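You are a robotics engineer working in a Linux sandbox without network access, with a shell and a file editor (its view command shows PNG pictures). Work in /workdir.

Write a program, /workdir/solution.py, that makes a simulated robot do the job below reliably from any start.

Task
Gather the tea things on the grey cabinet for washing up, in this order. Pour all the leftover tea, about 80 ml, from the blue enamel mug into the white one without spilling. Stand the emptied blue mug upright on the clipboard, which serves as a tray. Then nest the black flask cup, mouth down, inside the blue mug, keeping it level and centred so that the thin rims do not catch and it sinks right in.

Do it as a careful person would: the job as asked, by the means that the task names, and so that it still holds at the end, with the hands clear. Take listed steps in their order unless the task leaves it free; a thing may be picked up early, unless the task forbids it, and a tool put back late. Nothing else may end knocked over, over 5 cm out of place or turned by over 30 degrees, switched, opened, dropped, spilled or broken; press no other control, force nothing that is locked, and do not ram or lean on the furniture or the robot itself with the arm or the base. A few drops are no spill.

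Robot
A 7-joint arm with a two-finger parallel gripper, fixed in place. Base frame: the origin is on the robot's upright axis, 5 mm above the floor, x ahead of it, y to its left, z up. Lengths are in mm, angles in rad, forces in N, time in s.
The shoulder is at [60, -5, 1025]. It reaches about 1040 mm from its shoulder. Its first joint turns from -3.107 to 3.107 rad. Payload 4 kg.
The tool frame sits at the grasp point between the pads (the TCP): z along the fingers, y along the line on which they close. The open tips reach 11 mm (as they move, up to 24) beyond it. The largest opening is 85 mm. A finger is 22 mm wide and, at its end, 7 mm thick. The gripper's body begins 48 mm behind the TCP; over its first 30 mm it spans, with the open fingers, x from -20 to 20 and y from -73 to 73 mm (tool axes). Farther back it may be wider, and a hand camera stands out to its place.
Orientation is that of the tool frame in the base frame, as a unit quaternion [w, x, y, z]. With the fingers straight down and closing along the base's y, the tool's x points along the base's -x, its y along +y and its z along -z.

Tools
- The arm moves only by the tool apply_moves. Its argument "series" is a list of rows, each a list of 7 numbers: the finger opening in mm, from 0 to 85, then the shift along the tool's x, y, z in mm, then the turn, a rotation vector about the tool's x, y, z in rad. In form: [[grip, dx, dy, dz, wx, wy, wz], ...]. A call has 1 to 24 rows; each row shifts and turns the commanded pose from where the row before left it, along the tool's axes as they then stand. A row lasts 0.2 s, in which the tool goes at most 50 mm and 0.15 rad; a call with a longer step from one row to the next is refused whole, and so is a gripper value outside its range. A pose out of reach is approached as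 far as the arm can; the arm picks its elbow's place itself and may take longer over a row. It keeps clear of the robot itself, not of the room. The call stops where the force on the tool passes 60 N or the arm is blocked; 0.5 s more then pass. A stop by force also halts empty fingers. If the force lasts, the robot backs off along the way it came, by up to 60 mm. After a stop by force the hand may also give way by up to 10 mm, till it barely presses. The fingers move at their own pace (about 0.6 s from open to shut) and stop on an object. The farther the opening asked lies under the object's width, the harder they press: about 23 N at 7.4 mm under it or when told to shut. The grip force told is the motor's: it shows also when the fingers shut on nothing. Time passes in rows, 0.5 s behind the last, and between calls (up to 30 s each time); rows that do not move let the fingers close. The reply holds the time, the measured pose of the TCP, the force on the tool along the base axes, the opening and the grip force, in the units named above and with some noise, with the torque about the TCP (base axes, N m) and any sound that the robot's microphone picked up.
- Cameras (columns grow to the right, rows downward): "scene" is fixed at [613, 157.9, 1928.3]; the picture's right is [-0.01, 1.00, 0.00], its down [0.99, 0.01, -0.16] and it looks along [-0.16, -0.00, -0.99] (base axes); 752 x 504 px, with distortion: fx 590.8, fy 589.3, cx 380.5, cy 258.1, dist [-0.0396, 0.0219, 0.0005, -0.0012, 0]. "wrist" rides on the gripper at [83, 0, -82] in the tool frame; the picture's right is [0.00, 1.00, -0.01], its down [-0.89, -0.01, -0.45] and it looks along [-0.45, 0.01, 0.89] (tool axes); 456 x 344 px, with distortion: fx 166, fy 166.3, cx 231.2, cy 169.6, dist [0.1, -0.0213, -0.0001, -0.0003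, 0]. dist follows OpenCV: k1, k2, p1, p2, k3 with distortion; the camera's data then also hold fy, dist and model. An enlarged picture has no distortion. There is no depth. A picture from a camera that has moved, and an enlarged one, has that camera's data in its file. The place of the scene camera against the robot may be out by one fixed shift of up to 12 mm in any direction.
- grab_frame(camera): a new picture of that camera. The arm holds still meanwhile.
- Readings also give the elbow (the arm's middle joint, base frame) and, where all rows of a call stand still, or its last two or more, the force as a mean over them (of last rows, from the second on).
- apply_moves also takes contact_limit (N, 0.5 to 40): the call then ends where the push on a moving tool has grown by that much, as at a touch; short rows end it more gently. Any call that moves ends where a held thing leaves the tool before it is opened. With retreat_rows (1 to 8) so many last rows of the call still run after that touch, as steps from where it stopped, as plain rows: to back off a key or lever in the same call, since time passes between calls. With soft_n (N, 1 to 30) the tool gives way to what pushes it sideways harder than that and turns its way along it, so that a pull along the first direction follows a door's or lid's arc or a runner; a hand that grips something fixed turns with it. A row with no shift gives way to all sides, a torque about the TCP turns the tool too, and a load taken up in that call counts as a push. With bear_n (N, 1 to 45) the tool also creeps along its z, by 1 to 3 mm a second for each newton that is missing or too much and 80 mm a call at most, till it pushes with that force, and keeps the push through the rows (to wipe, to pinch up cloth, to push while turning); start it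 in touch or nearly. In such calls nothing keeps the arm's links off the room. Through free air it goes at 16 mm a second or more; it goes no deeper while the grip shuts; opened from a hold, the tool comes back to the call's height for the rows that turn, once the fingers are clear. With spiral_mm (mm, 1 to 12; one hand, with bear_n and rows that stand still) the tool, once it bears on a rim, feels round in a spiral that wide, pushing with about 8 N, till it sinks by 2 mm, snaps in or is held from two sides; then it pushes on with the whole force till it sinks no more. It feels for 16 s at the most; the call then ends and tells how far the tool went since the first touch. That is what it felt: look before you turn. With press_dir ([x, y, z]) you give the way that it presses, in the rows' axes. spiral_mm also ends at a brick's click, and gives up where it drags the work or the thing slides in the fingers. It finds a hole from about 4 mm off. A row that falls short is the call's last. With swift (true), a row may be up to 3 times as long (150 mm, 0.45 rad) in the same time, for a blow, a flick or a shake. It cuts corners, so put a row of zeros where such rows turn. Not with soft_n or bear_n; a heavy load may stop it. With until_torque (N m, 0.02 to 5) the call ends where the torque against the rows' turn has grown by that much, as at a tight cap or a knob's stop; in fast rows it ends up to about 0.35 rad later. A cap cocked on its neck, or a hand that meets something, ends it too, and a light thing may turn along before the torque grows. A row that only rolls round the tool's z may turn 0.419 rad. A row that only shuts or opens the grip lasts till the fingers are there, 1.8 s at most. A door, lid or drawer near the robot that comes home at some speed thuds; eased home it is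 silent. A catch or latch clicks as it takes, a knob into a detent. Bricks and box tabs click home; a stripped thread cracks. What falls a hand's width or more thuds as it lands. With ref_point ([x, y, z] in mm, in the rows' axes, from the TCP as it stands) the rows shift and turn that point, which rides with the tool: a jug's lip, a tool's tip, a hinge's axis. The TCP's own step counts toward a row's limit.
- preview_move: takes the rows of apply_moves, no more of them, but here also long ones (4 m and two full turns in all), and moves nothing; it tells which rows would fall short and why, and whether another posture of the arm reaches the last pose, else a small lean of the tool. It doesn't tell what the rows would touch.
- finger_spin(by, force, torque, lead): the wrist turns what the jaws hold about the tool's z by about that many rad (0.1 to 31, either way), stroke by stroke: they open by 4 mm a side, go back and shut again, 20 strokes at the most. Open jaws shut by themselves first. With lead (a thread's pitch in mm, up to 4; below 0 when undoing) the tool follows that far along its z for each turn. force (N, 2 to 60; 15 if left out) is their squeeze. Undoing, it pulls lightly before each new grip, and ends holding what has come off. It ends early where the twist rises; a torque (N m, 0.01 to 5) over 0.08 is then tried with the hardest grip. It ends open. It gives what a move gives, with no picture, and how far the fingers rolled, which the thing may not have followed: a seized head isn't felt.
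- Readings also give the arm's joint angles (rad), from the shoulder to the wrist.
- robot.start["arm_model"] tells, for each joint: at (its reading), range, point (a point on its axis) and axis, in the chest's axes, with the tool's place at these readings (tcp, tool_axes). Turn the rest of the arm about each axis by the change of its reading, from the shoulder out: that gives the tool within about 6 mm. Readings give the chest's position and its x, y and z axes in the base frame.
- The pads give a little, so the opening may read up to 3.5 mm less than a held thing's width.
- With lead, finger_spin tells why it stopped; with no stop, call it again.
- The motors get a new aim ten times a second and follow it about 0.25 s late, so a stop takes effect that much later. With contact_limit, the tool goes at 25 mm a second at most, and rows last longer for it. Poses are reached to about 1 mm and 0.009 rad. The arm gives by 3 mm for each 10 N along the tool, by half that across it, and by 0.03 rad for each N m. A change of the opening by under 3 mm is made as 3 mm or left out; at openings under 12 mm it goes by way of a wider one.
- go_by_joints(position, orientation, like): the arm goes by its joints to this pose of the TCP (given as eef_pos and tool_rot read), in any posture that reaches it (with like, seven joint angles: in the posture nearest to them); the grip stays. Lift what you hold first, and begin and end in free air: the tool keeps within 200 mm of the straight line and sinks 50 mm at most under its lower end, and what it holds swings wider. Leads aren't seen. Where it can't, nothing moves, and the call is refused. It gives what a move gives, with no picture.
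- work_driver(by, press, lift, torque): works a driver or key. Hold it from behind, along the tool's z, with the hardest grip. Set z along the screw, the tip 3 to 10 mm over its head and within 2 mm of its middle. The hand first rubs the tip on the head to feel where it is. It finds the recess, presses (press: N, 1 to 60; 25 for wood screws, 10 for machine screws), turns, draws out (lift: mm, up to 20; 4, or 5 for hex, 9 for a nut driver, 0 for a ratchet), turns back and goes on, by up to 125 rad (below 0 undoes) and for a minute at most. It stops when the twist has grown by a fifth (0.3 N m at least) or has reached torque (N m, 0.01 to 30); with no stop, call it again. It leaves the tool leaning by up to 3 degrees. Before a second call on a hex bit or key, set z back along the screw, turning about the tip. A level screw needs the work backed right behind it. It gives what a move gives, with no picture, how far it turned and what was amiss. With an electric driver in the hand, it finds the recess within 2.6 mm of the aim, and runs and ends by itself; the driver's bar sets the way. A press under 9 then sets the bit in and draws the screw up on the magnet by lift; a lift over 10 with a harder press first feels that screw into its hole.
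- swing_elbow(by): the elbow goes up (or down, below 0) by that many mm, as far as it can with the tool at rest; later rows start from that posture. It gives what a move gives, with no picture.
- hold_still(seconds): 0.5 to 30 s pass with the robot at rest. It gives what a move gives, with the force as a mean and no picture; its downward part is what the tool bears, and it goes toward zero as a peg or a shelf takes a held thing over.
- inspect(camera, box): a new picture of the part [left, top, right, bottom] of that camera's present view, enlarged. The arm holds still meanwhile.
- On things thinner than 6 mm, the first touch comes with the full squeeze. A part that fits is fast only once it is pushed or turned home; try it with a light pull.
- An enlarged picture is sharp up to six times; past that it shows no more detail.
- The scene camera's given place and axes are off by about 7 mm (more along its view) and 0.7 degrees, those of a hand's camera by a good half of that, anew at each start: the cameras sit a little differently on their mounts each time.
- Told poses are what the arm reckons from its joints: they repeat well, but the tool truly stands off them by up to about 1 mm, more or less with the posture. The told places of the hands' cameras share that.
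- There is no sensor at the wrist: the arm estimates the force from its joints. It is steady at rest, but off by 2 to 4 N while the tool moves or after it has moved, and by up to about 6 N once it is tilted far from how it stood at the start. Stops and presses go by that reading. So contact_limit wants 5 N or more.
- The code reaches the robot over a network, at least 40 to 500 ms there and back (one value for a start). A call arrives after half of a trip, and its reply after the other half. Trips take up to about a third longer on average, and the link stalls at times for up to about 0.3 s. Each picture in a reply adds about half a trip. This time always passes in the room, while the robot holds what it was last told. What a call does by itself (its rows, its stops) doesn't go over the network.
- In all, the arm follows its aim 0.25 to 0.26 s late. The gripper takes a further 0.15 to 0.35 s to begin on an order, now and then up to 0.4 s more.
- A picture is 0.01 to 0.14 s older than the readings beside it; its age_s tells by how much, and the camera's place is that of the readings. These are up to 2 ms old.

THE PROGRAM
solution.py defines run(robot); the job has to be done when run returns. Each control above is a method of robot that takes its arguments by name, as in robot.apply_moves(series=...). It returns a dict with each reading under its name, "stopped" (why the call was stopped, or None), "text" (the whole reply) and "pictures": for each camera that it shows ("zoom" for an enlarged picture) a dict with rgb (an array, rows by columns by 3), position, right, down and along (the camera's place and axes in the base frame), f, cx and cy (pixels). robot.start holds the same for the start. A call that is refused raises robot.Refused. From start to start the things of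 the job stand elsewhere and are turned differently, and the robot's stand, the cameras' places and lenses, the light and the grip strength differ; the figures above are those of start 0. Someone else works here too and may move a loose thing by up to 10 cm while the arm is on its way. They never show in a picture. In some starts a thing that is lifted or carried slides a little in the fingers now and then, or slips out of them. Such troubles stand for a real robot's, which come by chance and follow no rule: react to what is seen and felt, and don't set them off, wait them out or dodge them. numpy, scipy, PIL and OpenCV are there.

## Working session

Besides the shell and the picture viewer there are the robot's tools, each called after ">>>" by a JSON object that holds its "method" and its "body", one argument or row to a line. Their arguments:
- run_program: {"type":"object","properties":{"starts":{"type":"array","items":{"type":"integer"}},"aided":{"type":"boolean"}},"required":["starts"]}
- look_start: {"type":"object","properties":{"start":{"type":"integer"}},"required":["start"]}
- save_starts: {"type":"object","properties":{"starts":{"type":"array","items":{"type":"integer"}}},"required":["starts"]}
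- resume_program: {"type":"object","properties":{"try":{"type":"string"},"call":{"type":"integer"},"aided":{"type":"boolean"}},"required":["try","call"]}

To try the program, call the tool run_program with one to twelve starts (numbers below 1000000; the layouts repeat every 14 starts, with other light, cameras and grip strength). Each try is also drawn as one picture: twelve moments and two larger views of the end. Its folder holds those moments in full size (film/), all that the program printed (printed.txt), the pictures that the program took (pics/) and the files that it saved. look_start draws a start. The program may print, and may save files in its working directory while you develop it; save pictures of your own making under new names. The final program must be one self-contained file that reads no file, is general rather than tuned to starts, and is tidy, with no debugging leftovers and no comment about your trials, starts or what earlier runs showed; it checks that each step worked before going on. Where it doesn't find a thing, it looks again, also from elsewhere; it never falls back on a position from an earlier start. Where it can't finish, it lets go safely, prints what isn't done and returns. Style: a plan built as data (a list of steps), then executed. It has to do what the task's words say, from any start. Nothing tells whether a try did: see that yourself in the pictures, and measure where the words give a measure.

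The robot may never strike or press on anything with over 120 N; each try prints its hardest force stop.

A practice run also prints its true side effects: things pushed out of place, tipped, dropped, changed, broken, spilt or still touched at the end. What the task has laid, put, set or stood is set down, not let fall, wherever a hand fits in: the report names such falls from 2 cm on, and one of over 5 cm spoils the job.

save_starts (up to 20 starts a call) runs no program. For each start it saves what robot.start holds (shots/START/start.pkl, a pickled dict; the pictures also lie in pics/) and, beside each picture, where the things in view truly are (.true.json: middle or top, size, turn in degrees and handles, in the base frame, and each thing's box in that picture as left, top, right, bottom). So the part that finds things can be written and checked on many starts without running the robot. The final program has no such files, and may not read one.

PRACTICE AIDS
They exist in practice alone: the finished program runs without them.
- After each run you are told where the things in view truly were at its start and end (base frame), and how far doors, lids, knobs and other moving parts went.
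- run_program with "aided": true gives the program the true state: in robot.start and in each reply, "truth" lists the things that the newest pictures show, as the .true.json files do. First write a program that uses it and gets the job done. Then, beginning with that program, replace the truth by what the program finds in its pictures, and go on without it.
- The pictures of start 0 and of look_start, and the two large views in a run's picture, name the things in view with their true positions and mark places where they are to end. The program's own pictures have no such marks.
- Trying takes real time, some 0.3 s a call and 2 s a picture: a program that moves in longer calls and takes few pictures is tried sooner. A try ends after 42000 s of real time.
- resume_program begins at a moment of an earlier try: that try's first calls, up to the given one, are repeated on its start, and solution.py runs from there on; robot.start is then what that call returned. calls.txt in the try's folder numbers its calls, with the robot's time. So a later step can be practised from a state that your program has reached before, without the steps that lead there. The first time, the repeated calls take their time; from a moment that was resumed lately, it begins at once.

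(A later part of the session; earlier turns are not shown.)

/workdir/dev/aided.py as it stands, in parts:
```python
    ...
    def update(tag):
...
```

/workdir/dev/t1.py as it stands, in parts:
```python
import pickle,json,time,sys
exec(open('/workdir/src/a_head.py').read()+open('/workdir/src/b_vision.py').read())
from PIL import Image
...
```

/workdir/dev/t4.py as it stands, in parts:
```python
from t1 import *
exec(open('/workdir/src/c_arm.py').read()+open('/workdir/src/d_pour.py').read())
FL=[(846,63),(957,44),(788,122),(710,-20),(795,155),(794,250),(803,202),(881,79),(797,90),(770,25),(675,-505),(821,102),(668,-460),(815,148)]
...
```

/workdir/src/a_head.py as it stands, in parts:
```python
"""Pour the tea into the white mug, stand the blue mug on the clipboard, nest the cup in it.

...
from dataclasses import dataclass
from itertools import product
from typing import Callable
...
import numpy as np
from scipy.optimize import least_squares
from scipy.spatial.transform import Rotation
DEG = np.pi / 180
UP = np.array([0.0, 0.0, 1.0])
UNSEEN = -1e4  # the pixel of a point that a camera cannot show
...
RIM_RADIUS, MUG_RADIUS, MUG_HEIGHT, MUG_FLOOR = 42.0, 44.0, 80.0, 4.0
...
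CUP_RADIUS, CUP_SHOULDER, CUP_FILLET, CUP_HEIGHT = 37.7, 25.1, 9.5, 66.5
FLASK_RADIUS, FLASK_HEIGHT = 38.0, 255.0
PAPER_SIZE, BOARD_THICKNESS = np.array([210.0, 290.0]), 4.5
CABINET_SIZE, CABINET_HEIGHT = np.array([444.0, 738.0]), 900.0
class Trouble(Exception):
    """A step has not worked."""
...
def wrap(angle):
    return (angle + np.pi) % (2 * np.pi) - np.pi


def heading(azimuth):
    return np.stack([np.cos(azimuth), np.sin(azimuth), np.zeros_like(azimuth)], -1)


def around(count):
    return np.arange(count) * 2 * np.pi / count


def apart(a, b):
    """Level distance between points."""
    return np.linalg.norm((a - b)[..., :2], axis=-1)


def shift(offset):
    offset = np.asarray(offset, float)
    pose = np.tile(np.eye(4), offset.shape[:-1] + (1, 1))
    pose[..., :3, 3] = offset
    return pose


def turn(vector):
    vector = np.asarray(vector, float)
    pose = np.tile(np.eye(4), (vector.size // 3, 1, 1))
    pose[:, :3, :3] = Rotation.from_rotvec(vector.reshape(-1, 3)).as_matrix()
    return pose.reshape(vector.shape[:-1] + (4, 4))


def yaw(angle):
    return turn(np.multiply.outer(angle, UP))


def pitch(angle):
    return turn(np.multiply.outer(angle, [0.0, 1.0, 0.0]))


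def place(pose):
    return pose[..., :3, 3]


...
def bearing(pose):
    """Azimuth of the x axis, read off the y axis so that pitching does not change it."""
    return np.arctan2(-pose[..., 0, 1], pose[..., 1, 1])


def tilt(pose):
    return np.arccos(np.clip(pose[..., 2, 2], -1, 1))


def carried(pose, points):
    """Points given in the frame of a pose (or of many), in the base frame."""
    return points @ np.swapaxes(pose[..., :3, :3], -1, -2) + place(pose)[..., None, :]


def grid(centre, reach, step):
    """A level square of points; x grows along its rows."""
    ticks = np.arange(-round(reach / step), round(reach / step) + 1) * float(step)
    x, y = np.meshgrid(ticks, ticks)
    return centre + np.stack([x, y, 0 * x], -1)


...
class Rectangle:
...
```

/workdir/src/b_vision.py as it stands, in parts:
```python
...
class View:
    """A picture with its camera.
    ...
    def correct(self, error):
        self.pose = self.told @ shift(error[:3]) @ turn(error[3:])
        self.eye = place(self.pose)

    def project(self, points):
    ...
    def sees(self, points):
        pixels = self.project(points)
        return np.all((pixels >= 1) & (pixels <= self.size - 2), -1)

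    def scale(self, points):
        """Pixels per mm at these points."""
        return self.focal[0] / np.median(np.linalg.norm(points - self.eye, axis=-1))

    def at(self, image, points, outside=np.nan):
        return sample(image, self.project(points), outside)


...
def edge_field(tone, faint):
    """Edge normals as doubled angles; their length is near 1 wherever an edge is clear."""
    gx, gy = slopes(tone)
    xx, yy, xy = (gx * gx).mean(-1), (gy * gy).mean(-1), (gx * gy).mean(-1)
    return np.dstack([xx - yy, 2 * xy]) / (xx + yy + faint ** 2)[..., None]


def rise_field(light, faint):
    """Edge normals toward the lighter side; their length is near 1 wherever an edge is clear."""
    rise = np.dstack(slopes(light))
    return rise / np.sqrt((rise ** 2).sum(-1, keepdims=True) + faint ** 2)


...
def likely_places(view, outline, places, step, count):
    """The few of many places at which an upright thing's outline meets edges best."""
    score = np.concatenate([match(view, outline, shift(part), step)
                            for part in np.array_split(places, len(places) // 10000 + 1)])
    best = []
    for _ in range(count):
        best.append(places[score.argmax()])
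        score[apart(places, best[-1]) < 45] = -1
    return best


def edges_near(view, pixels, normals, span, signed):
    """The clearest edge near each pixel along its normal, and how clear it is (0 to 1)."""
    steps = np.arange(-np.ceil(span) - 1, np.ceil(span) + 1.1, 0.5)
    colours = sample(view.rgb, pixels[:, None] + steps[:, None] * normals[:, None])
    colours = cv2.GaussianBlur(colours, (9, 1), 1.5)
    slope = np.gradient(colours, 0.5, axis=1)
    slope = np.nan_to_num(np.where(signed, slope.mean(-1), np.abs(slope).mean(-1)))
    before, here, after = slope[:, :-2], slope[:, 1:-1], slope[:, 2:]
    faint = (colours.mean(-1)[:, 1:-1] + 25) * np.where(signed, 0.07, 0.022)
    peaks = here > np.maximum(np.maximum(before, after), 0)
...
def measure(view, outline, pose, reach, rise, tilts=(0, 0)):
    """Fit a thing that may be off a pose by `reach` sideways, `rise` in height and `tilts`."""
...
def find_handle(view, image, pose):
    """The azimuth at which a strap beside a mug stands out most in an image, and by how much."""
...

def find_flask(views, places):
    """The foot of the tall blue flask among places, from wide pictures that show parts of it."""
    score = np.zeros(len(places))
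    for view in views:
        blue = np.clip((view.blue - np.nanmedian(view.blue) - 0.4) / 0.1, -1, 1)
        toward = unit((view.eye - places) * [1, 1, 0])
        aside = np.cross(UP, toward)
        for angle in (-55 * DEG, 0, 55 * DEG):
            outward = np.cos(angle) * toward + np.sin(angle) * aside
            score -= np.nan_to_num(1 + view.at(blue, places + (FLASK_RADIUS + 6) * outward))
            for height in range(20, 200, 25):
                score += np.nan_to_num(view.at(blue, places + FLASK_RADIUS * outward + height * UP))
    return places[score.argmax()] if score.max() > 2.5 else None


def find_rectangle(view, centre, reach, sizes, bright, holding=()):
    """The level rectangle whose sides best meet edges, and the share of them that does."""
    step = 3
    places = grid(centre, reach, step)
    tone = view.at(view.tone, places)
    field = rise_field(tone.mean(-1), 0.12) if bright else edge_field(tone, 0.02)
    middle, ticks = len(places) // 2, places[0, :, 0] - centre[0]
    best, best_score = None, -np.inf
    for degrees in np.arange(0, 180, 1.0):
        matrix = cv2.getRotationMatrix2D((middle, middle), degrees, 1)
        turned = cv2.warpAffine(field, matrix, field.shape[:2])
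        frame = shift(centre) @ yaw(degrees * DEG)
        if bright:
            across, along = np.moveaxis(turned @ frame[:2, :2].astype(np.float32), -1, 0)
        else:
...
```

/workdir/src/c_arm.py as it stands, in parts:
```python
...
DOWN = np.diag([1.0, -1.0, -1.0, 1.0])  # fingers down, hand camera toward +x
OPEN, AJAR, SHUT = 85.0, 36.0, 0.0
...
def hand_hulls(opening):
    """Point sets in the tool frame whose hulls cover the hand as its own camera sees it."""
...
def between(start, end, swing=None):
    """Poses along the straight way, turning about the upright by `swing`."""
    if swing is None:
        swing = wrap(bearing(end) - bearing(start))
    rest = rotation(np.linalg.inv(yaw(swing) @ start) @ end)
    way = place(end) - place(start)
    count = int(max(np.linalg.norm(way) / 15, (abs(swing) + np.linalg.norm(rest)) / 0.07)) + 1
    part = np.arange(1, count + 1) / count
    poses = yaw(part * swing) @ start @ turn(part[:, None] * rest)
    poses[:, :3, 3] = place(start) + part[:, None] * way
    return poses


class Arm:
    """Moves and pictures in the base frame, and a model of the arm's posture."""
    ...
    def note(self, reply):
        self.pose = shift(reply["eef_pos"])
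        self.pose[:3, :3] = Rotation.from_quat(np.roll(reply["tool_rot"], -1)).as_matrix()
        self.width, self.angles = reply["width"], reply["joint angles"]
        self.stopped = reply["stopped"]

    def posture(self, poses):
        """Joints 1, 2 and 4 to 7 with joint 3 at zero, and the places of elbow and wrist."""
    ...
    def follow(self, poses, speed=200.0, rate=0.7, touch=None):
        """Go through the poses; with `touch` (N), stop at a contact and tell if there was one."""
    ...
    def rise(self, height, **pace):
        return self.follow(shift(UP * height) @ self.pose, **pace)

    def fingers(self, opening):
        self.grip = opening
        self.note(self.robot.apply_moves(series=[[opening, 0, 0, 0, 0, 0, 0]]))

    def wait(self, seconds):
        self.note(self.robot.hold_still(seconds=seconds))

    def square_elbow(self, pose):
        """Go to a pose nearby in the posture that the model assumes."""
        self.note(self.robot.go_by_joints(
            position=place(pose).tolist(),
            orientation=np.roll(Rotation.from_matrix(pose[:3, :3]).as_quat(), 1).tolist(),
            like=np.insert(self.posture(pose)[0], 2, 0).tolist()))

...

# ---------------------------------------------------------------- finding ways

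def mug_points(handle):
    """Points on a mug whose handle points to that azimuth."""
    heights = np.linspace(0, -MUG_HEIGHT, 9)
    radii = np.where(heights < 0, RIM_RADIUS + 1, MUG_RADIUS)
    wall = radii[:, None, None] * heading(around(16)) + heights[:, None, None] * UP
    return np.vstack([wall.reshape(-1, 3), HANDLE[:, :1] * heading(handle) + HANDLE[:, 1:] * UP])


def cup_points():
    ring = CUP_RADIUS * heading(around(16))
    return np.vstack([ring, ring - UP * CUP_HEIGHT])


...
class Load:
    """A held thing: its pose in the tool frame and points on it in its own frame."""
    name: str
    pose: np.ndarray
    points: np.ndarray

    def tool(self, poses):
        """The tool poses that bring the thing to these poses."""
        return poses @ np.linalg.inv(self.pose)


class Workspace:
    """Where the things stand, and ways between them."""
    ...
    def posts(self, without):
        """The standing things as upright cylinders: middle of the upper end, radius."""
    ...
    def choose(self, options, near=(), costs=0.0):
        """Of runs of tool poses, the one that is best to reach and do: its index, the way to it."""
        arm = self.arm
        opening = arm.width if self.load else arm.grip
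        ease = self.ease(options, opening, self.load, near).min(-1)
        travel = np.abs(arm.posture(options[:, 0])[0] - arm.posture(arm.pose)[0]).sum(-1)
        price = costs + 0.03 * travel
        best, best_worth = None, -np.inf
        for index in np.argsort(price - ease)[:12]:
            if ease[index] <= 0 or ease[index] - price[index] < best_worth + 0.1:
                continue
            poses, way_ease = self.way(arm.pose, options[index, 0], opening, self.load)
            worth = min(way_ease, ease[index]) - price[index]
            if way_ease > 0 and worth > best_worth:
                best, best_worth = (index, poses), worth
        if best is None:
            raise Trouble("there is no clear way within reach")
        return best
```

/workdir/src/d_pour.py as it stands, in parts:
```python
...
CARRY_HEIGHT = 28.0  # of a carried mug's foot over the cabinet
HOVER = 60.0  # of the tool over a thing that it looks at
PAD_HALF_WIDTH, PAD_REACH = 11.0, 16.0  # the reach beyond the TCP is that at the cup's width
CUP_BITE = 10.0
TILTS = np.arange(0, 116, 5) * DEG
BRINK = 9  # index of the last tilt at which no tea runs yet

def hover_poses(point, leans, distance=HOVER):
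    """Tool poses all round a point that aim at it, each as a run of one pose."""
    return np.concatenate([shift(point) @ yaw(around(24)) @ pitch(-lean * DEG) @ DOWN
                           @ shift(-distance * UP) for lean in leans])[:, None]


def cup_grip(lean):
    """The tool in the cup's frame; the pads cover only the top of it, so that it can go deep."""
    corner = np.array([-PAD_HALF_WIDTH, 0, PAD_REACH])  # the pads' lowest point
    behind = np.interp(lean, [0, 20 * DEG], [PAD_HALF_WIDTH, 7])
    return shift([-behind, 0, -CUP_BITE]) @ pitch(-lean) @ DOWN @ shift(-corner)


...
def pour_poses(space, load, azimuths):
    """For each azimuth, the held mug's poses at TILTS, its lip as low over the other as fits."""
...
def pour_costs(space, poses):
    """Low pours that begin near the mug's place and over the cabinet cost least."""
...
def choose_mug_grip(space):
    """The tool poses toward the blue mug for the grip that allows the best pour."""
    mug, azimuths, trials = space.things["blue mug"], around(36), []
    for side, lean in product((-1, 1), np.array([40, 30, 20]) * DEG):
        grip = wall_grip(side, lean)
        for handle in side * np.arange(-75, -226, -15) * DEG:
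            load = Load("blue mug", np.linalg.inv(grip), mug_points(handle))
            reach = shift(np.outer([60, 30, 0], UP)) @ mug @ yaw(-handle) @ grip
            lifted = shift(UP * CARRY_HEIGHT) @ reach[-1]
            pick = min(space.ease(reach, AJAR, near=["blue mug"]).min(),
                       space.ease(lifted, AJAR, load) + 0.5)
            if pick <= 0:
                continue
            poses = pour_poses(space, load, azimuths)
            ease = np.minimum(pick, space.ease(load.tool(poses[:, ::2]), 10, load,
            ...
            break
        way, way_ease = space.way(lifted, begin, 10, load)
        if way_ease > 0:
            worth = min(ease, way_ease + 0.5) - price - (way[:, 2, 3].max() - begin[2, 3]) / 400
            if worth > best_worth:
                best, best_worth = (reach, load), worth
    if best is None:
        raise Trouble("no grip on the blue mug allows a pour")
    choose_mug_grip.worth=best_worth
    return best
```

```bash
cd /workdir && df -h . | tail -1 && python3 - <<'E'
def edit(p,*pairs):
    s=open(p).read()
    for a,b in pairs:
        if isinstance(a,tuple):
            i=s.index(a[0]); j=s.index(a[1],i) if a[1] else len(s); s=s[:i]+b+s[j:]
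        else:
            assert a in s,a
            s=s.replace(a,b)
    open(p,'w').write(s)
open('/workdir/dev/ed.py','w').write('''def edit(p,*pairs):
    p='/workdir/'+p; s=open(p).read()
    for a,b in pairs:
        if isinstance(a,tuple):
            i=s.index(a[0]); j=s.index(a[1],i) if a[1] else len(s); s=s[:i]+b+s[j:]
        else:
            assert a in s,a
            s=s.replace(a,b)
    open(p,'w').write(s)
''')
edit('src/c_arm.py',
('''        self.stopped = reply["stopped"]
''','''        self.elbow, self.stopped = reply["elbow"], reply["stopped"]
'''),
(('    def square_elbow','# ---------------------------------------------------------------- finding ways'),'''    def feel_in(self):
        """Bear down lightly and feel round for an opening."""
        self.note(self.robot.apply_moves(series=[[self.grip, 0, 0, 0, 0, 0, 0]] * 2, bear_n=5,
                                         spiral_mm=4, press_dir=(-self.pose[2, :3]).tolist()))

    def take_posture(self, pose):
        """Go to a pose in free air in the posture that the model assumes."""
        self.note(self.robot.go_by_joints(
            position=place(pose).tolist(),
            orientation=np.roll(Rotation.from_matrix(pose[:3, :3]).as_quat(), 1).tolist(),
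            like=np.insert(self.posture(pose)[0], 2, 0).tolist()))

    def lift_elbow(self):
        """Undo the sinking of the elbow that comes with turning the tool."""
        sunk = self.posture(self.pose)[1][2] - self.elbow[2]
        if sunk > 15:
            self.note(self.robot.swing_elbow(by=float(sunk)))

    def blinds(self, camera, load):
        """The hulls of the hand and its load, which hide a part of the hand camera's view."""
        hulls = hand_hulls(self.width) + ([carried(load.pose, load.points)] if load else [])
        return [carried(self.pose, points) for points in hulls] if camera == "wrist" else []

    def look(self, camera, load=None):
        picture = self.robot.grab_frame(camera=camera)["pictures"][camera]
        return View(picture, self.errors[camera], self.blinds(camera, load))

    def zoom(self, camera, point, radius, load=None):
        """An enlarged picture of the ball round a point, or None if that is out of view."""
        lens = self.lenses[camera]
        if camera == "wrist":
            lens.told = self.pose @ self.mount
        lens.correct(self.errors[camera])
        if not lens.sees(point):
            return None
        across = np.linalg.svd((point - lens.eye)[None])[2][1:]
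        pixels = lens.project(point + radius * heading(around(12))[:, :2] @ across)
        pixels = pixels[pixels[:, 0] > UNSEEN]
        half = lens.size / 2 * np.clip(np.max(np.ptp(pixels, axis=0) / lens.size), 1 / 6, 0.95)
        middle = np.clip((pixels.min(0) + pixels.max(0)) / 2, half, lens.size - half)
        box = np.round(np.r_[middle - half, middle + half]).astype(int).tolist()
        picture = self.robot.inspect(camera=camera, box=box)["pictures"]["zoom"]
        return View(picture, self.errors[camera], self.blinds(camera, load))


'''),
('''    """A held thing: its pose in the tool frame and points on it in its own frame."""
    name: str
    pose: np.ndarray
    points: np.ndarray
''','''    """A held thing: its pose in the tool frame, with x toward the hand camera."""
    name: str
    pose: np.ndarray
    handle: float = 0.0  # the azimuth of a mug's handle in that pose

    @cached_property
    def points(self):
        return cup_points() if self.name == "cup" else mug_points(self.handle)
'''))
edit('src/a_head.py',('from itertools import product','from functools import cached_property\nfrom itertools import cycle, product'),
('from scipy.optimize','from numpy.linalg import inv, norm\nfrom scipy.optimize'))
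edit('src/d_pour.py',
('Load("blue mug", np.linalg.inv(grip), mug_points(handle))','Load("blue mug", np.linalg.inv(grip) @ turn([side * PINCH_ROLL, 0, 0]), handle)'),
('CUP_BITE = 10.0\n','CUP_BITE = 10.0\nPINCH_ROLL = 4.5 * DEG  # by which a mug hangs askew when the pads pinch its flared rim\n'),
('    choose_mug_grip.worth=best_worth\n    return best\n','''    return best


def choose_cup_grip(space):
    """The tool poses toward the cup for the most upright grip within reach."""
    leans = np.repeat([0, 8, 14, 20, 30], 24) * DEG
    grips = np.stack([cup_grip(lean) for lean in leans])
    tools = space.things["cup"] @ yaw(np.resize(around(24), len(leans))) @ grips
    reaches = shift(np.outer([45, 20, 0], UP)) @ tools[:, None]
    index, _ = space.choose(reaches, ["cup"], leans)
    return reaches[index], Load("cup", np.linalg.inv(grips[index]))
'''))
E
cat > src/e_scout.py <<'E'
# ---------------------------------------------------------------- keeping track of the things

@dataclass
class Kind:
    outline: Callable
    height: float
    opening: float  # of the fingers on their way to and from it
    widths: tuple  # that the fingers may read while they hold it
    choose_grip: Callable


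MUG = Kind(rim_outline, MUG_HEIGHT, AJAR, (3.5, 18), choose_mug_grip)
KINDS = {"blue mug": MUG, "white mug": MUG,
         "cup": Kind(cup_outline, CUP_HEIGHT, OPEN, (55, 78), choose_cup_grip)}
CAMERAS = ("wrist", "scene")
SURE = 0.66  # the share of an outline that has to lie on edges
ROUGH = 40.0  # how far off a place may be while the cameras are not aligned


class Scout:
    """Finds the things with both cameras and keeps the workspace up to date."""

    def __init__(self, space):
        self.arm, self.space = space.arm, space
        self.doubt = ROUGH  # how far a thing may seem to be from where it is noted
        self.hovered = []  # bearings of the hand in its close looks

    def sight(self, name, camera, guess):
        """An enlarged picture of a standing thing near a guess and its pose by that, or None."""
        view = self.arm.zoom(camera, guess - 15 * UP, 66 + self.doubt, self.space.load)
        if view is None:
            return None
        pose, share = measure(view, KINDS[name].outline, shift(guess), self.doubt, self.doubt)
        return (view, pose) if share > SURE else None

    def spot(self, name, camera, guess):
        """Like `sight`, but tells the mugs apart by their handles and notes the thing's pose."""
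        sighting = self.sight(name, camera, guess)
        if sighting is None:
            return None
        view, pose = sighting
        known = self.space.things.get(name, np.eye(4))
        moved, handle = apart(place(pose), place(known)), bearing(known)
        if KINDS[name] is MUG and moved > 5:
            blue, white = (find_handle(view, image, pose) for image in (view.blue, view.light))
            seen, (azimuth, contrast) = ("blue mug", blue) if blue[1] > 0.2 else ("white mug", white)
            if seen == name and contrast > 0.2:
                handle = azimuth
            elif moved > self.doubt:
                return None
        if camera == "wrist" or moved > self.doubt:
            self.space.things[name] = pose @ yaw(handle)
        return sighting

    def vacant(self, height, step, without):
        """Places over the cabinet where no other thing stands."""
        cabinet = self.space.cabinet
        places = grid(np.r_[place(cabinet.pose)[:2], self.space.top + height], 600, step)
        places = places[Rectangle(cabinet.pose, cabinet.size + [0, 400]).depth(places) > 0]
        for name, pose in self.space.things.items():
            if name not in without:
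                places = places[apart(places, place(pose)) > 60]
        return places

    def find(self, name, cameras=CAMERAS):
        """Look for a thing from here: at its last place, then all over the cabinet."""
        space, kind = self.space, KINDS[name]

        def guesses():
            if name in space.things:
                yield from ((camera, place(space.things[name])) for camera in cameras)
            places = self.vacant(kind.height, 3, [name, "flask", space.load and space.load.name])
            for camera in cameras:
                view = self.arm.look(camera, space.load)
                yield from product([camera], likely_places(view, kind.outline, places, 3, 3))

        return next(filter(None, (self.spot(name, *guess) for guess in guesses())), None)

    def see(self, name):
        """Measure a thing with the hand camera."""
        sighting = self.find(name, ["wrist"])
        if sighting is None:
            self.find(name, ["scene"])
            raise Trouble(f"the hand camera does not see the {name} standing")
        return sighting

    def visit(self, name, lean=15, distance=HOVER):
        """Measure a thing from above, with the hand turned unlike in its last looks."""
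        options = hover_poses(place(self.space.things[name]), (0, 15, 25, 35), distance)
        turned = np.abs(wrap(bearing(options) - self.hovered[-3:])).min(-1, initial=1.2)
        self.space.go(options, costs=np.abs(np.pi - tilt(options[:, 0]) - lean * DEG) - turned / 3)
        self.hovered.append(bearing(self.arm.pose))
        return self.see(name)

    def find_paper(self, centre, reach, cameras=CAMERAS):
        """Note where the clipboard's sheet lies."""
        views = [self.arm.look(camera, self.space.load) for camera in cameras]
        centre = np.r_[centre[:2], self.space.top + BOARD_THICKNESS]
        sizes = np.outer(np.linspace(0.88, 1.12, 13), PAPER_SIZE)
        paper, share = find_rectangle(views, centre, reach, sizes, bright=True)
        if share < 0.38:
            raise Trouble("the clipboard is not in view")
        self.space.paper = paper

    def find_cabinet(self, view, centre):
        space = self.space
        holding = [place(pose) for pose in (space.paper.pose, *space.things.values())]
        sizes = np.outer(np.linspace(0.96, 1.04, 7), CABINET_SIZE)
        space.cabinet, _ = find_rectangle([view], np.r_[centre[:2], space.top], 750, sizes,
                                          bright=False, holding=holding)

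    def note_flask(self, views):
        foot = find_flask(views, self.vacant(0, 4, ["flask"]))
        if foot is not None:
            self.space.things["flask"] = shift(foot + FLASK_HEIGHT * UP)

    def survey(self):
        """Find everything roughly with the scene camera."""
        space, view = self.space, self.arm.look("scene")
        centre = view.eye + view.pose[:3, 2] * (space.top - view.eye[2]) / view.pose[2, 2]
        space.things.clear()
        self.find_paper(centre, 660, ["scene"])
        self.find_cabinet(view, centre)
        for name in KINDS:
            if not self.find(name, ["scene"]):
                raise Trouble(f"the {name} is not in view")
        space.top = place(space.things["blue mug"])[2] - MUG_HEIGHT
        self.note_flask([view])
        self.find_cabinet(view, centre)

    def calibrate_hand_camera(self):
        """Find how the hand camera sits: the blue mug must stand in one place from all sides."""
        views, poses = zip(*(self.visit("blue mug", lean, distance)
                             for lean, distance in ((0, 100), (35, 60), (0, 60), (25, 170))))
        told = np.stack([view.told for view in views])
        seen = inv(np.stack([view.pose for view in views])) @ np.stack(poses)

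        def misses(error):
            places = place(told @ shift(error[:3]) @ turn(error[3:]) @ seen)
            return (places - places.mean(0)).ravel()

        spread = np.repeat([4, 0.007], 3)
        error = least_squares(lambda e: np.r_[misses(e) / 0.4, e / spread], np.zeros(6)).x
        if np.abs(misses(error)).max() > 1.5:
            raise Trouble("the views of the blue mug do not agree")
        self.arm.errors["wrist"] = error

    def align_scene_camera(self):
        """Shift the scene camera, and all that it has found, to agree with the hand camera."""
        arm, space = self.arm, self.space
        for name in ("blue mug", "white mug"):
            near = self.find(name, ["wrist"])
            far = near and self.sight(name, "scene", place(near[1]))
            if far:
                break
        else:
            raise Trouble("no mug is in view of both cameras")
        offset = place(near[1]) - place(far[1])
        arm.errors["scene"][:3] += offset @ far[0].told[:3, :3]
        for other in space.things.keys() - {"blue mug", name}:
            space.things[other] = shift(offset) @ space.things[other]
        space.cabinet.pose = shift(offset) @ space.cabinet.pose
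        space.top = place(near[1])[2] - MUG_HEIGHT
        self.doubt = 14.0

    def look_round(self):
        """Measure the white mug and the flask, between which the hand has to pour."""
        views = [self.arm.look(camera) for camera in CAMERAS]
        self.note_flask(views)
        self.visit("white mug", distance=110)
        self.note_flask(views + [self.arm.look("wrist")])

    def watch_load(self):
        """Measure how the load sits in the hand; returns the picture, or None if it is unclear."""
        arm, load = self.arm, self.space.load
        depth = 28 if load.name == "cup" else 0
        view = arm.zoom("wrist", place(arm.pose @ load.pose @ shift(-depth * UP)), 62)
        tool = view.told @ inv(arm.mount)
        pose, share = max((measure(view, KINDS[load.name].outline, tool @ load.pose @ pitch(slide),
                                   10, 10, (0.005, 0.1)) for slide in (0, -8 * DEG, 8 * DEG)),
                          key=lambda found: found[1])
        if share <= SURE:
            return None
        load.pose = inv(tool) @ pose
        return view


E
cat > src/f_job.py <<'E'
# ---------------------------------------------------------------- the job

GENTLY = {"speed": 80.0, "rate": 0.4}
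POUR_STAGES = ((BRINK, 14, 0.07), (14, 17, 0.07), (17, 20, 0.07), (20, 23, 0.15))  # TILTS, rad/s


class Job:
    """The steps; each raises Trouble unless it has worked."""

    def __init__(self, robot):
        self.arm = Arm(robot)
        self.space = Workspace(self.arm)
        self.scout = Scout(self.space)
        x, y, _ = place(self.arm.pose) - self.arm.shoulder
        self.lookouts = cycle(np.arctan2(y, x) + np.array([0, -0.45, 0.45]))

    def step_back(self):
        """Take the open hand to the next of some places high up and near the robot."""
        arm = self.arm
        azimuth = next(self.lookouts)
        point = np.r_[(arm.shoulder + 340 * heading(azimuth))[:2], self.space.top + 300]
        arm.fingers(OPEN)
        if "blue mug" in self.space.things and apart(place(arm.pose), arm.shoulder) > 400:
            self.space.go(hover_poses(point, [0], 0))
            return
        if place(arm.pose)[2] < point[2] - 40:
            arm.rise(point[2] - place(arm.pose)[2])
        arm.take_posture(shift(point) @ yaw(azimuth - np.clip(arm.angles[6], -2, 2)) @ DOWN)

    def holding(self):
        low, high = KINDS[self.space.load.name].widths
        return self.arm.grip == SHUT and low < self.arm.width < high

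    def check_load(self):
        view = self.holding() and self.scout.watch_load()
        if not view:
            raise Trouble(f"the {self.space.load.name} does not sit right in the hand")
        return view

    def pick_up(self, name):
        arm, space, kind = self.arm, self.space, KINDS[name]
        self.scout.visit(name)
        for _ in range(3):
            planned = place(space.things[name])
            reach, load = kind.choose_grip(space)
            space.go(reach[None, :1])
            offset = place(self.scout.see(name)[1]) - planned
            if norm(offset) < 4:
                break
        else:
            raise Trouble(f"the {name} does not stay in its place")
        for other in KINDS:
            if other != name:
                self.scout.find(other)
        arm.fingers(kind.opening)
        if arm.follow(shift(offset) @ reach, speed=25, touch=9):
            raise Trouble(f"the fingers met something on their way to the {name}")
        if apart(place(self.scout.see(name)[1]), planned + offset) > 5:
            raise Trouble(f"the {name} has been moved")
        arm.fingers(SHUT)
        space.load = load
        if not self.holding():
            raise Trouble(f"the fingers missed the {name}")
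        arm.rise(CARRY_HEIGHT, speed=35)
        self.check_load()

    def let_go(self):
        """Open the hand, note that its load stands below, and draw back."""
        arm, space, load = self.arm, self.space, self.space.load
        pose, kind = arm.pose @ load.pose, KINDS[load.name]
        top = np.r_[place(pose)[:2], space.top + kind.height]
        space.things[load.name], space.load = shift(top) @ yaw(bearing(pose) + load.handle), None
        arm.fingers(kind.opening)
        arm.rise(60, speed=80)
        arm.fingers(OPEN)

    def carry_over(self, feet, costs=0.0):
        """Bring the load upright over the best of some places where it is to stand."""
        load = self.space.load
        heights = KINDS[load.name].height + np.array([CARRY_HEIGHT, 0, 60])
        poses = shift(feet[:, None] + np.outer(heights, UP))[:, None] @ yaw(around(24))[:, None]
        self.space.go(load.tool(np.concatenate(poses)), costs=np.repeat(costs, 24), **GENTLY)

    def set_down(self):
        """Lower the load until it bears, and let go."""
        if not self.arm.rise(-CARRY_HEIGHT - 10, speed=15, touch=6):
            raise Trouble(f"nothing bears the {self.space.load.name}")
        self.let_go()

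    def pour(self):
        arm, space, scout, load = self.arm, self.space, self.scout, self.space.load
        azimuths = around(36)
        for _ in range(3):
            aim = place(space.things["white mug"])
            poses = pour_poses(space, load, azimuths)
            index = space.go(load.tool(poses), ["white mug"], pour_costs(space, poses), **GENTLY)
            self.check_load()
            if apart(place(scout.see("white mug")[1]), aim) < 5:
                break
        else:
            raise Trouble("the white mug does not stay in its place")

        def tip(first, last, rate):
            stages = np.linspace(first, last, abs(last - first) + 1).round().astype(int)
            arm.follow(load.tool(pour_poses(space, load, azimuths)[index, stages]), 60, rate)

        def tea_left():
            view = self.check_load()
            if apart(place(scout.see("white mug")[1]), aim) > 8:
                raise Trouble("the white mug has been moved")
            return tea_share(view, arm.pose @ load.pose) > 0.12

        try:
            tip(0, BRINK, 0.25)
            tea_left()
            for stage in POUR_STAGES:
                tip(*stage)
                scout.watch_load()
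            arm.wait(2)
            tip(len(TILTS) - 1, BRINK, 0.4)
            if tea_left():
                raise Trouble("tea is left in the blue mug")
        finally:
            arm.wait(0.5)
            if self.holding():
                tip(np.abs(TILTS - tilt(arm.pose @ load.pose)).argmin(), 0, 0.4)

    def stand_on_clipboard(self):
        space, scout = self.space, self.scout
        scout.find("cup")
        scout.find_paper(place(space.paper.pose), 330)
        for _ in range(3):
            aim = place(space.paper.pose)
            self.carry_over(aim[None])
            scout.find_paper(aim, 330)
            self.check_load()
            if apart(place(space.paper.pose), aim) < 15:
                break
        self.carry_over(place(space.paper.pose)[None])
        self.set_down()
        if space.paper.depth(place(scout.see("blue mug")[1])) < MUG_RADIUS:
            raise Trouble("the blue mug does not stand on the clipboard")

    def nest(self):
        arm, space, load = self.arm, self.space, self.space.load
        way_in = shift([[-80, 0, CUP_HEIGHT + 18], [0, 0, CUP_HEIGHT + 18], [0, 0, 8]])

        def height():
            return place(arm.pose @ load.pose)[2] - rim[2]

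        for _ in range(4):
            aim = place(space.things["blue mug"])
            options = load.tool((shift(aim) @ yaw(around(24)))[:, None] @ way_in)
            space.go(options, ["blue mug"], speed=120, rate=0.5)
            arm.wait(0.5)
            rim = place(self.scout.see("blue mug")[1])
            self.check_load()
            if apart(rim, aim) > 8:
                continue
            level = shift(rim) @ yaw(bearing(arm.pose @ load.pose))
            over = load.tool(shift((CUP_HEIGHT + 6) * UP) @ level)
            arm.follow([*load.tool(level @ way_in[:2]), over], speed=60)
            arm.wait(0.5)
            arm.follow([over, load.tool(level)], speed=15, touch=6)
            if height() > 20:
                arm.feel_in()
            if height() < 20 and self.holding():
                self.let_go()
                return
            arm.rise(CUP_HEIGHT + 18 - height(), speed=30)
        raise Trouble("the cup does not go into the blue mug")

    def check_nest(self):
        """The mug must stand on the clipboard with the cup's end level and below its rim."""
        view, mug = self.scout.visit("blue mug", lean=25, distance=90)
        seat = shift((MUG_FLOOR + CUP_HEIGHT - MUG_HEIGHT) * UP) @ mug
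        cup, share = measure(view, cup_top_outline, seat, 5, 20)
        if share <= SURE or norm(place(cup) - place(seat)) > 7:
            raise Trouble("the cup has not sunk right in")
        self.scout.find_paper(place(mug), 330)
        if self.space.paper.depth(place(mug)) < MUG_RADIUS:
            raise Trouble("the blue mug does not stand on the clipboard")

    def recover(self):
        """Put down what is held on a free spot nearby, and step back to look from elsewhere."""
        arm, space = self.arm, self.space
        arm.wait(1)
        if space.load and self.holding():
            feet = self.scout.vacant(0, 30, [space.load.name])
            room = np.min([space.cabinet.depth(feet), -space.paper.depth(feet) - 15]
                          + [apart(feet, top) - radius
                             for top, radius in space.posts([space.load.name])], 0)
            costs = apart(feet, place(arm.pose @ space.load.pose)) / 400 + (room < 70) * 10
            best = np.argsort(costs)[:12]
            self.carry_over(feet[best], costs[best])
            self.set_down()
        elif space.load:
            self.let_go()
        elif place(arm.pose)[2] < space.top + MUG_HEIGHT + 40:
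            arm.rise(60, speed=80)
        self.step_back()


@dataclass
class Step:
    goal: str
    do: Callable
    holding: str = ""  # what has to be picked up for it


def make_plan(job):
    return [
        Step("take the hand out of the view", job.step_back),
        Step("find the things on the cabinet", job.scout.survey),
        Step("calibrate the hand camera", job.scout.calibrate_hand_camera),
        Step("align the scene camera", job.scout.align_scene_camera),
        Step("measure the white mug and the flask", job.scout.look_round),
        Step("pour the tea into the white mug", job.pour, holding="blue mug"),
        Step("stand the blue mug on the clipboard", job.stand_on_clipboard, holding="blue mug"),
        Step("nest the cup in the blue mug", job.nest, holding="cup"),
        Step("see that the cup sits right in", job.check_nest),
    ]


def attempt(job, step, failures, tries=5):
    """Do a step, recovering after each failure; tell whether it has worked."""
    for _ in range(tries):
        try:
            if step.holding and not job.space.load:
                job.pick_up(step.holding)
            step.do()
            return True
        except failures as trouble:
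            print(f"Could not {step.goal}: {trouble}")
        try:
            job.recover()
        except failures as trouble:
            print(f"Could not get clear: {trouble}")
    return False


def run(robot):
    job = Job(robot)
    plan = make_plan(job)
    for number, step in enumerate(plan):
        if not attempt(job, step, (Trouble, robot.Refused)):
            print("Not done: " + "; ".join(left.goal for left in plan[number:]))
            return
    print("The tea is poured, and the cup is nested in the blue mug on the clipboard.")
E
cd dev && python3 - <<'E'
from ed import edit
edit('src/c_arm.py',('''            raise Trouble("there is no clear way within reach")
        return best
''','''            raise Trouble("there is no clear way within reach")
        return best

    def go(self, options, near=(), costs=0.0, **pace):
        """Go to the beginning of the best run and return its index."""
        index, poses = self.choose(options, near, costs)
        self.arm.follow(poses, **pace)
        self.arm.lift_elbow()
        return index
'''))
edit('src/b_vision.py',('def find_rectangle(view,','def find_rectangle(views,'),
('''    tone = view.at(view.tone, places)
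    field = rise_field(tone.mean(-1), 0.12) if bright else edge_field(tone, 0.02)
''','''    field = sum(rise_field(tone.mean(-1), 0.12) if bright else edge_field(tone, 0.02)
                for tone in (view.at(view.tone, places) for view in views))
    field /= np.maximum(norm(field, axis=-1, keepdims=True), 1)
'''),
('def find_flask(','''def tea_share(view, mug):
    """How much of the floor toward a tilted mug's lip has the deep orange of tea."""
    floor = grid(np.array([18, 0, MUG_FLOOR - MUG_HEIGHT]), 14, 2).reshape(-1, 3)
    blue = view.at(view.blue, carried(mug, floor))
    return np.sum(blue < -0.8) / max(np.isfinite(blue).sum(), 1)


def find_flask('''))
E
cd .. && sed -i 's/np\.linalg\.inv/inv/g; s/np\.linalg\.norm/norm/g' src/*.py
cat > dev/logger.py <<'E'


import pickle, traceback, time as _time
np.set_printoptions(precision=1,suppress=True,linewidth=200)
NOTES=[]
def say(*a): NOTES.append('[%d %.0fs] '%(R.n,R.last['time_s'])+' '.join(str(x) for x in a))
def _axis(t):
    p=np.array(t['centre'])-(14.5*heading(t['yaw']*DEG) if t['name']=='enamel mug' else 0); p[2]=t['foot_top_z'][1]; return p
class Logged:
    def __init__(s,robot):
        s.r=robot; s.start=robot.start; s.Refused=robot.Refused; s.log=[]; s.tag=''; s.last=robot.start; s.n=0; s.T={}
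    def truths(s,T):
        mugs=[t for t in T if t['name']=='enamel mug']
        for t in T:
            n={'flask cup':'cup','vacuum flask':'flask'}.get(t['name'],t['name'])
            if n=='enamel mug':
                n=('blue mug','white mug')[mugs.index(t)] if len(mugs)==2 else 'white mug' if 'white mug' in s.T and apart(_axis(t),_axis(s.T['white mug']))<10 and t['tilt']==0 else 'blue mug'
            o=s.T.get(n); s.T[n]=t; held=J and J.space.load and J.space.load.name==n
            if o and not held and (norm(np.subtract(o['centre'],t['centre']))>2.5 or abs(o['tilt']-t['tilt'])>2): say('TRUTH',n,o['centre'],o['yaw'],'->',t['centre'],t['yaw'],'tilt',t['tilt'],'tcp',s.last['eef_pos'])
    def __getattr__(s,name):
        f=getattr(s.r,name)
        def call(**kw):
            rep=f(**kw); s.n+=1; q=s.last['joint angles'][2]
            where='/'.join(fr.name for fr in traceback.extract_stack()[:-1] if fr.name not in('wrapped','<genexpr>')).split('attempt/')[-1]
            if 'eef_pos' in rep: s.last=rep
            if rep.get('truth'): s.truths(rep['truth'])
            r=dict(rep); r['pictures']={c:dict(p,rgb=cv2.imencode('.png',p['rgb'])[1]) for c,p in rep.get('pictures',{}).items()}
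            sp=J.space
            s.log.append(dict(n=s.n,call=name,kw=kw,tag=where,where=where,rep=r,T=dict(s.T),errors={k:v.copy() for k,v in J.arm.errors.items()},things=dict(sp.things),top=sp.top,
                 cab=sp.cabinet and (sp.cabinet.pose,sp.cabinet.size),paper=sp.paper and (sp.paper.pose,sp.paper.size),load=sp.load and (sp.load.name,sp.load.pose,sp.load.handle),
                 state={k:s.last.get(k) for k in('time_s','eef_pos','tool_rot','width','gripper_force','wrist_force','joint angles','elbow','stopped')}))
            if name=='swing_elbow': say('elbow by %.0f q3 %.2f -> %.2f'%(kw['by'],q,rep['joint angles'][2]))
            for line in rep['text'].split('\n'):
                if name not in('inspect','grab_frame') and not line.startswith(('time_s','eef_pos','tool_rot','wrist_force','moment','width','gripper_force','joint angles','elbow','joints allow','chest','mean force')): say('  >',where,line[:110].replace('the force on the tool changed by as much as was asked; the commanded pose now lies on the ro','TOUCH'),s.last['eef_pos'],s.last['wrist_force'])
            return rep
        return call
LAST={}
def hook(owner,name,after):
    f=owner[name] if isinstance(owner,dict) else getattr(owner,name)
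    def wrapped(*a,**k):
        r=f(*a,**k); after(r,*a,**k); return r
    owner.__setitem__(name,wrapped) if isinstance(owner,dict) else setattr(owner,name,wrapped)
hook(globals(),'measure',lambda r,v,o,p,*a,**k:(LAST.update(m=r),LAST.setdefault('all',[]).append(r[1]),o is cup_top_outline and say('cup top %.2f'%r[1],place(r[0])-place(p))))
hook(globals(),'find_handle',lambda r,*a:LAST.setdefault('h',[]).append('(%.0f %.2f)'%(wrap(r[0])/DEG,r[1])))
hook(globals(),'tea_share',lambda r,*a:say('tea %.2f'%r))
hook(globals(),'find_flask',lambda r,*a:say('flask',r,R.T.get('flask',{}).get('centre')))
hook(globals(),'find_rectangle',lambda r,*a,**k:say('paper' if k['bright'] else 'cabinet','%.2f'%r[1],place(r[0].pose),round(bearing(r[0].pose)/DEG),r[0].size,k['bright'] and R.T.get('clipboard',{}).get('centre')))
hook(Scout,'sight',lambda r,s,n,c,g:say('sight',n,c,*(['%.2f'%LAST['m'][1],'' if r else 'NO',place(LAST['m'][0])]+(['err',place(LAST.pop('m')[0])-_axis(R.T[n])] if n in R.T else [LAST.pop('m') and '']) if 'm' in LAST else ['out of view'])))
hook(Scout,'spot',lambda r,s,n,c,g:LAST.get('h') and say('   handle',*LAST.pop('h'),'true',R.T.get(n,{}).get('yaw'),'' if r else 'REJECTED'))
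hook(Scout,'calibrate_hand_camera',lambda r,s:say('wrist error',s.arm.errors['wrist']/[1,1,1,DEG,DEG,DEG]))
def _load(r,s):
    l=s.space.load; p=s.arm.pose@l.pose; LAST.pop('m',0)
    say('load %.2f'%max(LAST['all'][-3:]),'' if r else 'NO',place(l.pose),'lean %.1f tilt %.1f'%(180-tilt(l.pose)/DEG,tilt(p)/DEG),'w',s.arm.width,R.last['gripper_force'],'q3',s.arm.angles[2])
hook(Scout,'watch_load',_load)
hook(Job,'__init__',lambda r,s,robot:globals().update(J=s))
_print=print
def print(*a): _print(*a); say('PRINT',*a)
_run=run; J=None
def run(robot):
    global R
    R=Logged(robot); R.truths(robot.start.get('truth') or []); t=_time.process_time()
    try: _run(R)
    except Exception: print(traceback.format_exc())
    _print('cpu %.0f'%(_time.process_time()-t),*[n for n in NOTES if 'TRUTH' in n],sep='\n')
    open('notes.txt','w').write('\n'.join(NOTES)+'\n')
    pickle.dump(dict(start=dict(robot.start),log=R.log),open('log.pkl','wb'))
E
cat > dev/mk.sh <<'E'
#!/bin/bash
cd /workdir; cat src/[a-z]_*.py "$@" > solution.py; python3 -c "import ast;ast.parse(open('solution.py').read())"
E
chmod +x dev/mk.sh; dev/mk.sh dev/logger.py
cat > dev/lg.py <<'E'
import pickle,sys,re,cv2
def load(r):
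    L=pickle.load(open(f'/workdir/runs/{r}/log.pkl','rb'))
    for e in L['log']:
        for p in e['rep'].get('pictures',{}).values():
            if p['rgb'].ndim<3: p['rgb']=cv2.imdecode(p['rgb'],1)
    return L
if __name__=='__main__':
    for e in load(sys.argv[1])['log'][int(sys.argv[2])-1:int(sys.argv[3])]:
        r=e['rep']
        if 'eef_pos' in r: print(e['n'],e['where'][-30:],len(e['kw'].get('series',[])),r['time_s'],r['eef_pos'],r['joint angles'],r['wrist_force'],r['width'])
E
python3 - <<'E'
import pickle
exec(open('/workdir/solution.py').read().split('import pickle, traceback')[0])
np.set_printoptions(precision=2,suppress=True,linewidth=200)
class F:
    def __init__(s,i): s.start=pickle.load(open(f'/workdir/shots/{i}/start.pkl','rb'))
for i in range(0,28):
    j=Job(F(i)); a=j.arm; az=next(j.lookouts)
    p=shift(np.r_[(a.shoulder+340*heading(az))[:2],1200])@yaw(az-np.clip(a.angles[6],-2,2))@DOWN
    print(i,place(a.pose),round(az,2),a.angles,a.posture(p)[0])
E
```

```text
/dev/vda        252G  1.8G   80G   3% /
0 [ 365.9  -87.7 1186.6] -0.28 [0.024, 0.01, 0.312, 1.398, -0.002, 1.733, -2.852] [-0.28  0.08  1.28 -0.    1.78  2.  ]
1 [ 431.4  159.1 1213.1] 0.4 [0.084, 0.279, -0.494, 1.025, 0.138, 1.864, 2.62] [ 0.4   0.08  1.28 -0.    1.78 -2.  ]
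2 [ 357.8  288.7 1190.1] 0.77 [0.777, 0.26, 0.017, 1.093, -0.005, 1.791, 2.379] [ 0.77  0.08  1.29 -0.    1.78 -2.  ]
3 [ 216.9  308.2 1200.7] 1.1 [1.122, 0.089, 0.031, 1.269, -0.003, 1.782, 2.049] [ 1.1   0.08  1.28 -0.    1.78 -2.  ]
4 [ 358.3  115.  1188.1] 0.37 [0.36, 0.023, -0.003, 1.381, 0.0, 1.738, 2.777] [ 0.37  0.08  1.29 -0.    1.78 -2.  ]
5 [ 363.5  -96.3 1182.5] -0.31 [-0.131, 0.012, 0.185, 1.41, -0.002, 1.719, -2.827] [-0.31  0.08  1.29 -0.    1.78  2.  ]
6 [ 357.8  117.1 1190.4] 0.37 [0.382, 0.023, 0.012, 1.374, 0.0, 1.744, 2.772] [ 0.37  0.08  1.28 -0.    1.78 -2.  ]
7 [ 187.   326.6 1184. ] 1.2 [1.215, 0.096, 0.019, 1.316, -0.002, 1.731, 1.946] [ 1.2   0.08  1.28 -0.    1.78 -1.95]
8 [ 229.2  299.  1214.9] 1.06 [1.124, 0.091, 0.084, 1.222, -0.009, 1.829, 2.098] [ 1.06  0.08  1.28 -0.    1.78 -2.  ]
9 [ 352.5  131.1 1245.2] 0.42 [0.208, 0.07, -0.236, 1.145, 0.017, 1.929, 2.705] [ 0.42  0.08  1.28 -0.    1.78 -2.  ]
10 [ 376.3    9.3 1225.6] 0.03 [1.943, -0.384, 1.302, 1.272, 0.398, 1.946, 2.634] [ 0.03  0.08  1.29 -0.    1.78 -2.  ]
11 [ 425.7  174.  1189.6] 0.44 [0.12, 0.267, -0.475, 1.117, 0.124, 1.784, 2.587] [ 0.44  0.08  1.29 -0.    1.78 -2.  ]
12 [ 149.3 -345.4 1182.2] -1.32 [-0.941, 0.105, 0.447, 1.319, -0.045, 1.726, -1.765] [-1.32  0.08  1.29 -0.    1.78  1.76]
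13 [ 150.2  345.6 1194.8] 1.32 [1.326, 0.115, 0.019, 1.258, -0.002, 1.766, 1.833] [ 1.32  0.08  1.29 -0.    1.78 -1.83]
14 [ 363.9  -96.5 1186.3] -0.31 [-0.01, 0.012, 0.311, 1.398, -0.005, 1.731, -2.822] [-0.31  0.08  1.28 -0.    1.78  2.  ]
15 [ 358.6  114.3 1191.7] 0.37 [0.372, 0.024, 0.01, 1.368, 0.0, 1.749, 2.78] [ 0.37  0.08  1.28 -0.    1.78 -2.  ]
16 [ 381.1  258.2 1190.3] 0.68 [0.653, 0.253, -0.03, 1.101, 0.007, 1.785, 2.464] [ 0.68  0.08  1.28 -0.    1.78 -2.  ]
17 [ 375.5   23.7 1200.5] 0.07 [2.131, -0.6, 1.096, 1.368, 0.586, 2.002, 2.295] [ 0.07  0.08  1.28 -0.    1.78 -2.  ]
18 [ 244.   285.7 1188.3] 1.0 [1.101, 0.068, 0.12, 1.332, -0.009, 1.742, 2.155] [ 1.    0.08  1.28 -0.    1.78 -2.  ]
19 [ 119.1  357.1 1182.4] 1.41 [1.422, 0.122, 0.023, 1.29, -0.003, 1.73, 1.74] [ 1.41  0.08  1.28 -0.    1.78 -1.74]
20 [ 152.   343.7 1229.6] 1.31 [1.363, 0.133, 0.072, 1.122, -0.01, 1.885, 1.848] [ 1.31  0.08  1.28 -0.    1.78 -1.85]
21 [ 360.3  108.3 1230.8] 0.35 [2.19, -0.244, 1.475, 1.246, 0.258, 1.908, 2.51] [ 0.35  0.08  1.29 -0.    1.78 -2.  ]
22 [ 400.1  225.9 1186.7] 0.59 [0.428, 0.253, -0.227, 1.122, 0.056, 1.775, 2.506] [ 0.59  0.08  1.28 -0.    1.78 -2.  ]
23 [ 376.1   21.1 1212.9] 0.07 [-1.054, 0.358, -1.679, 1.269, 0.375, 1.892, 2.634] [ 0.07  0.08  1.29 -0.    1.78 -2.  ]
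24 [ 374.6  -39.  1212.5] -0.12 [1.854, -0.49, 1.197, 1.323, 0.494, 1.962, 2.644] [-0.12  0.08  1.29 -0.    1.78 -2.  ]
25 [ 248.8  281.4 1189.1] 0.98 [0.993, 0.072, 0.017, 1.328, 0.0, 1.745, 2.166] [ 0.98  0.08  1.29 -0.    1.78 -2.  ]
26 [ 350.6 -137.  1181.7] -0.44 [-0.291, 0.021, 0.159, 1.405, -0.003, 1.717, -2.691] [-0.44  0.08  1.29 -0.    1.78  2.  ]
27 [ 227.5  299.  1194.6] 1.06 [1.124, 0.079, 0.077, 1.3, -0.007, 1.763, 2.093] [ 1.06  0.08  1.28 -0.    1.78 -2.  ]
```

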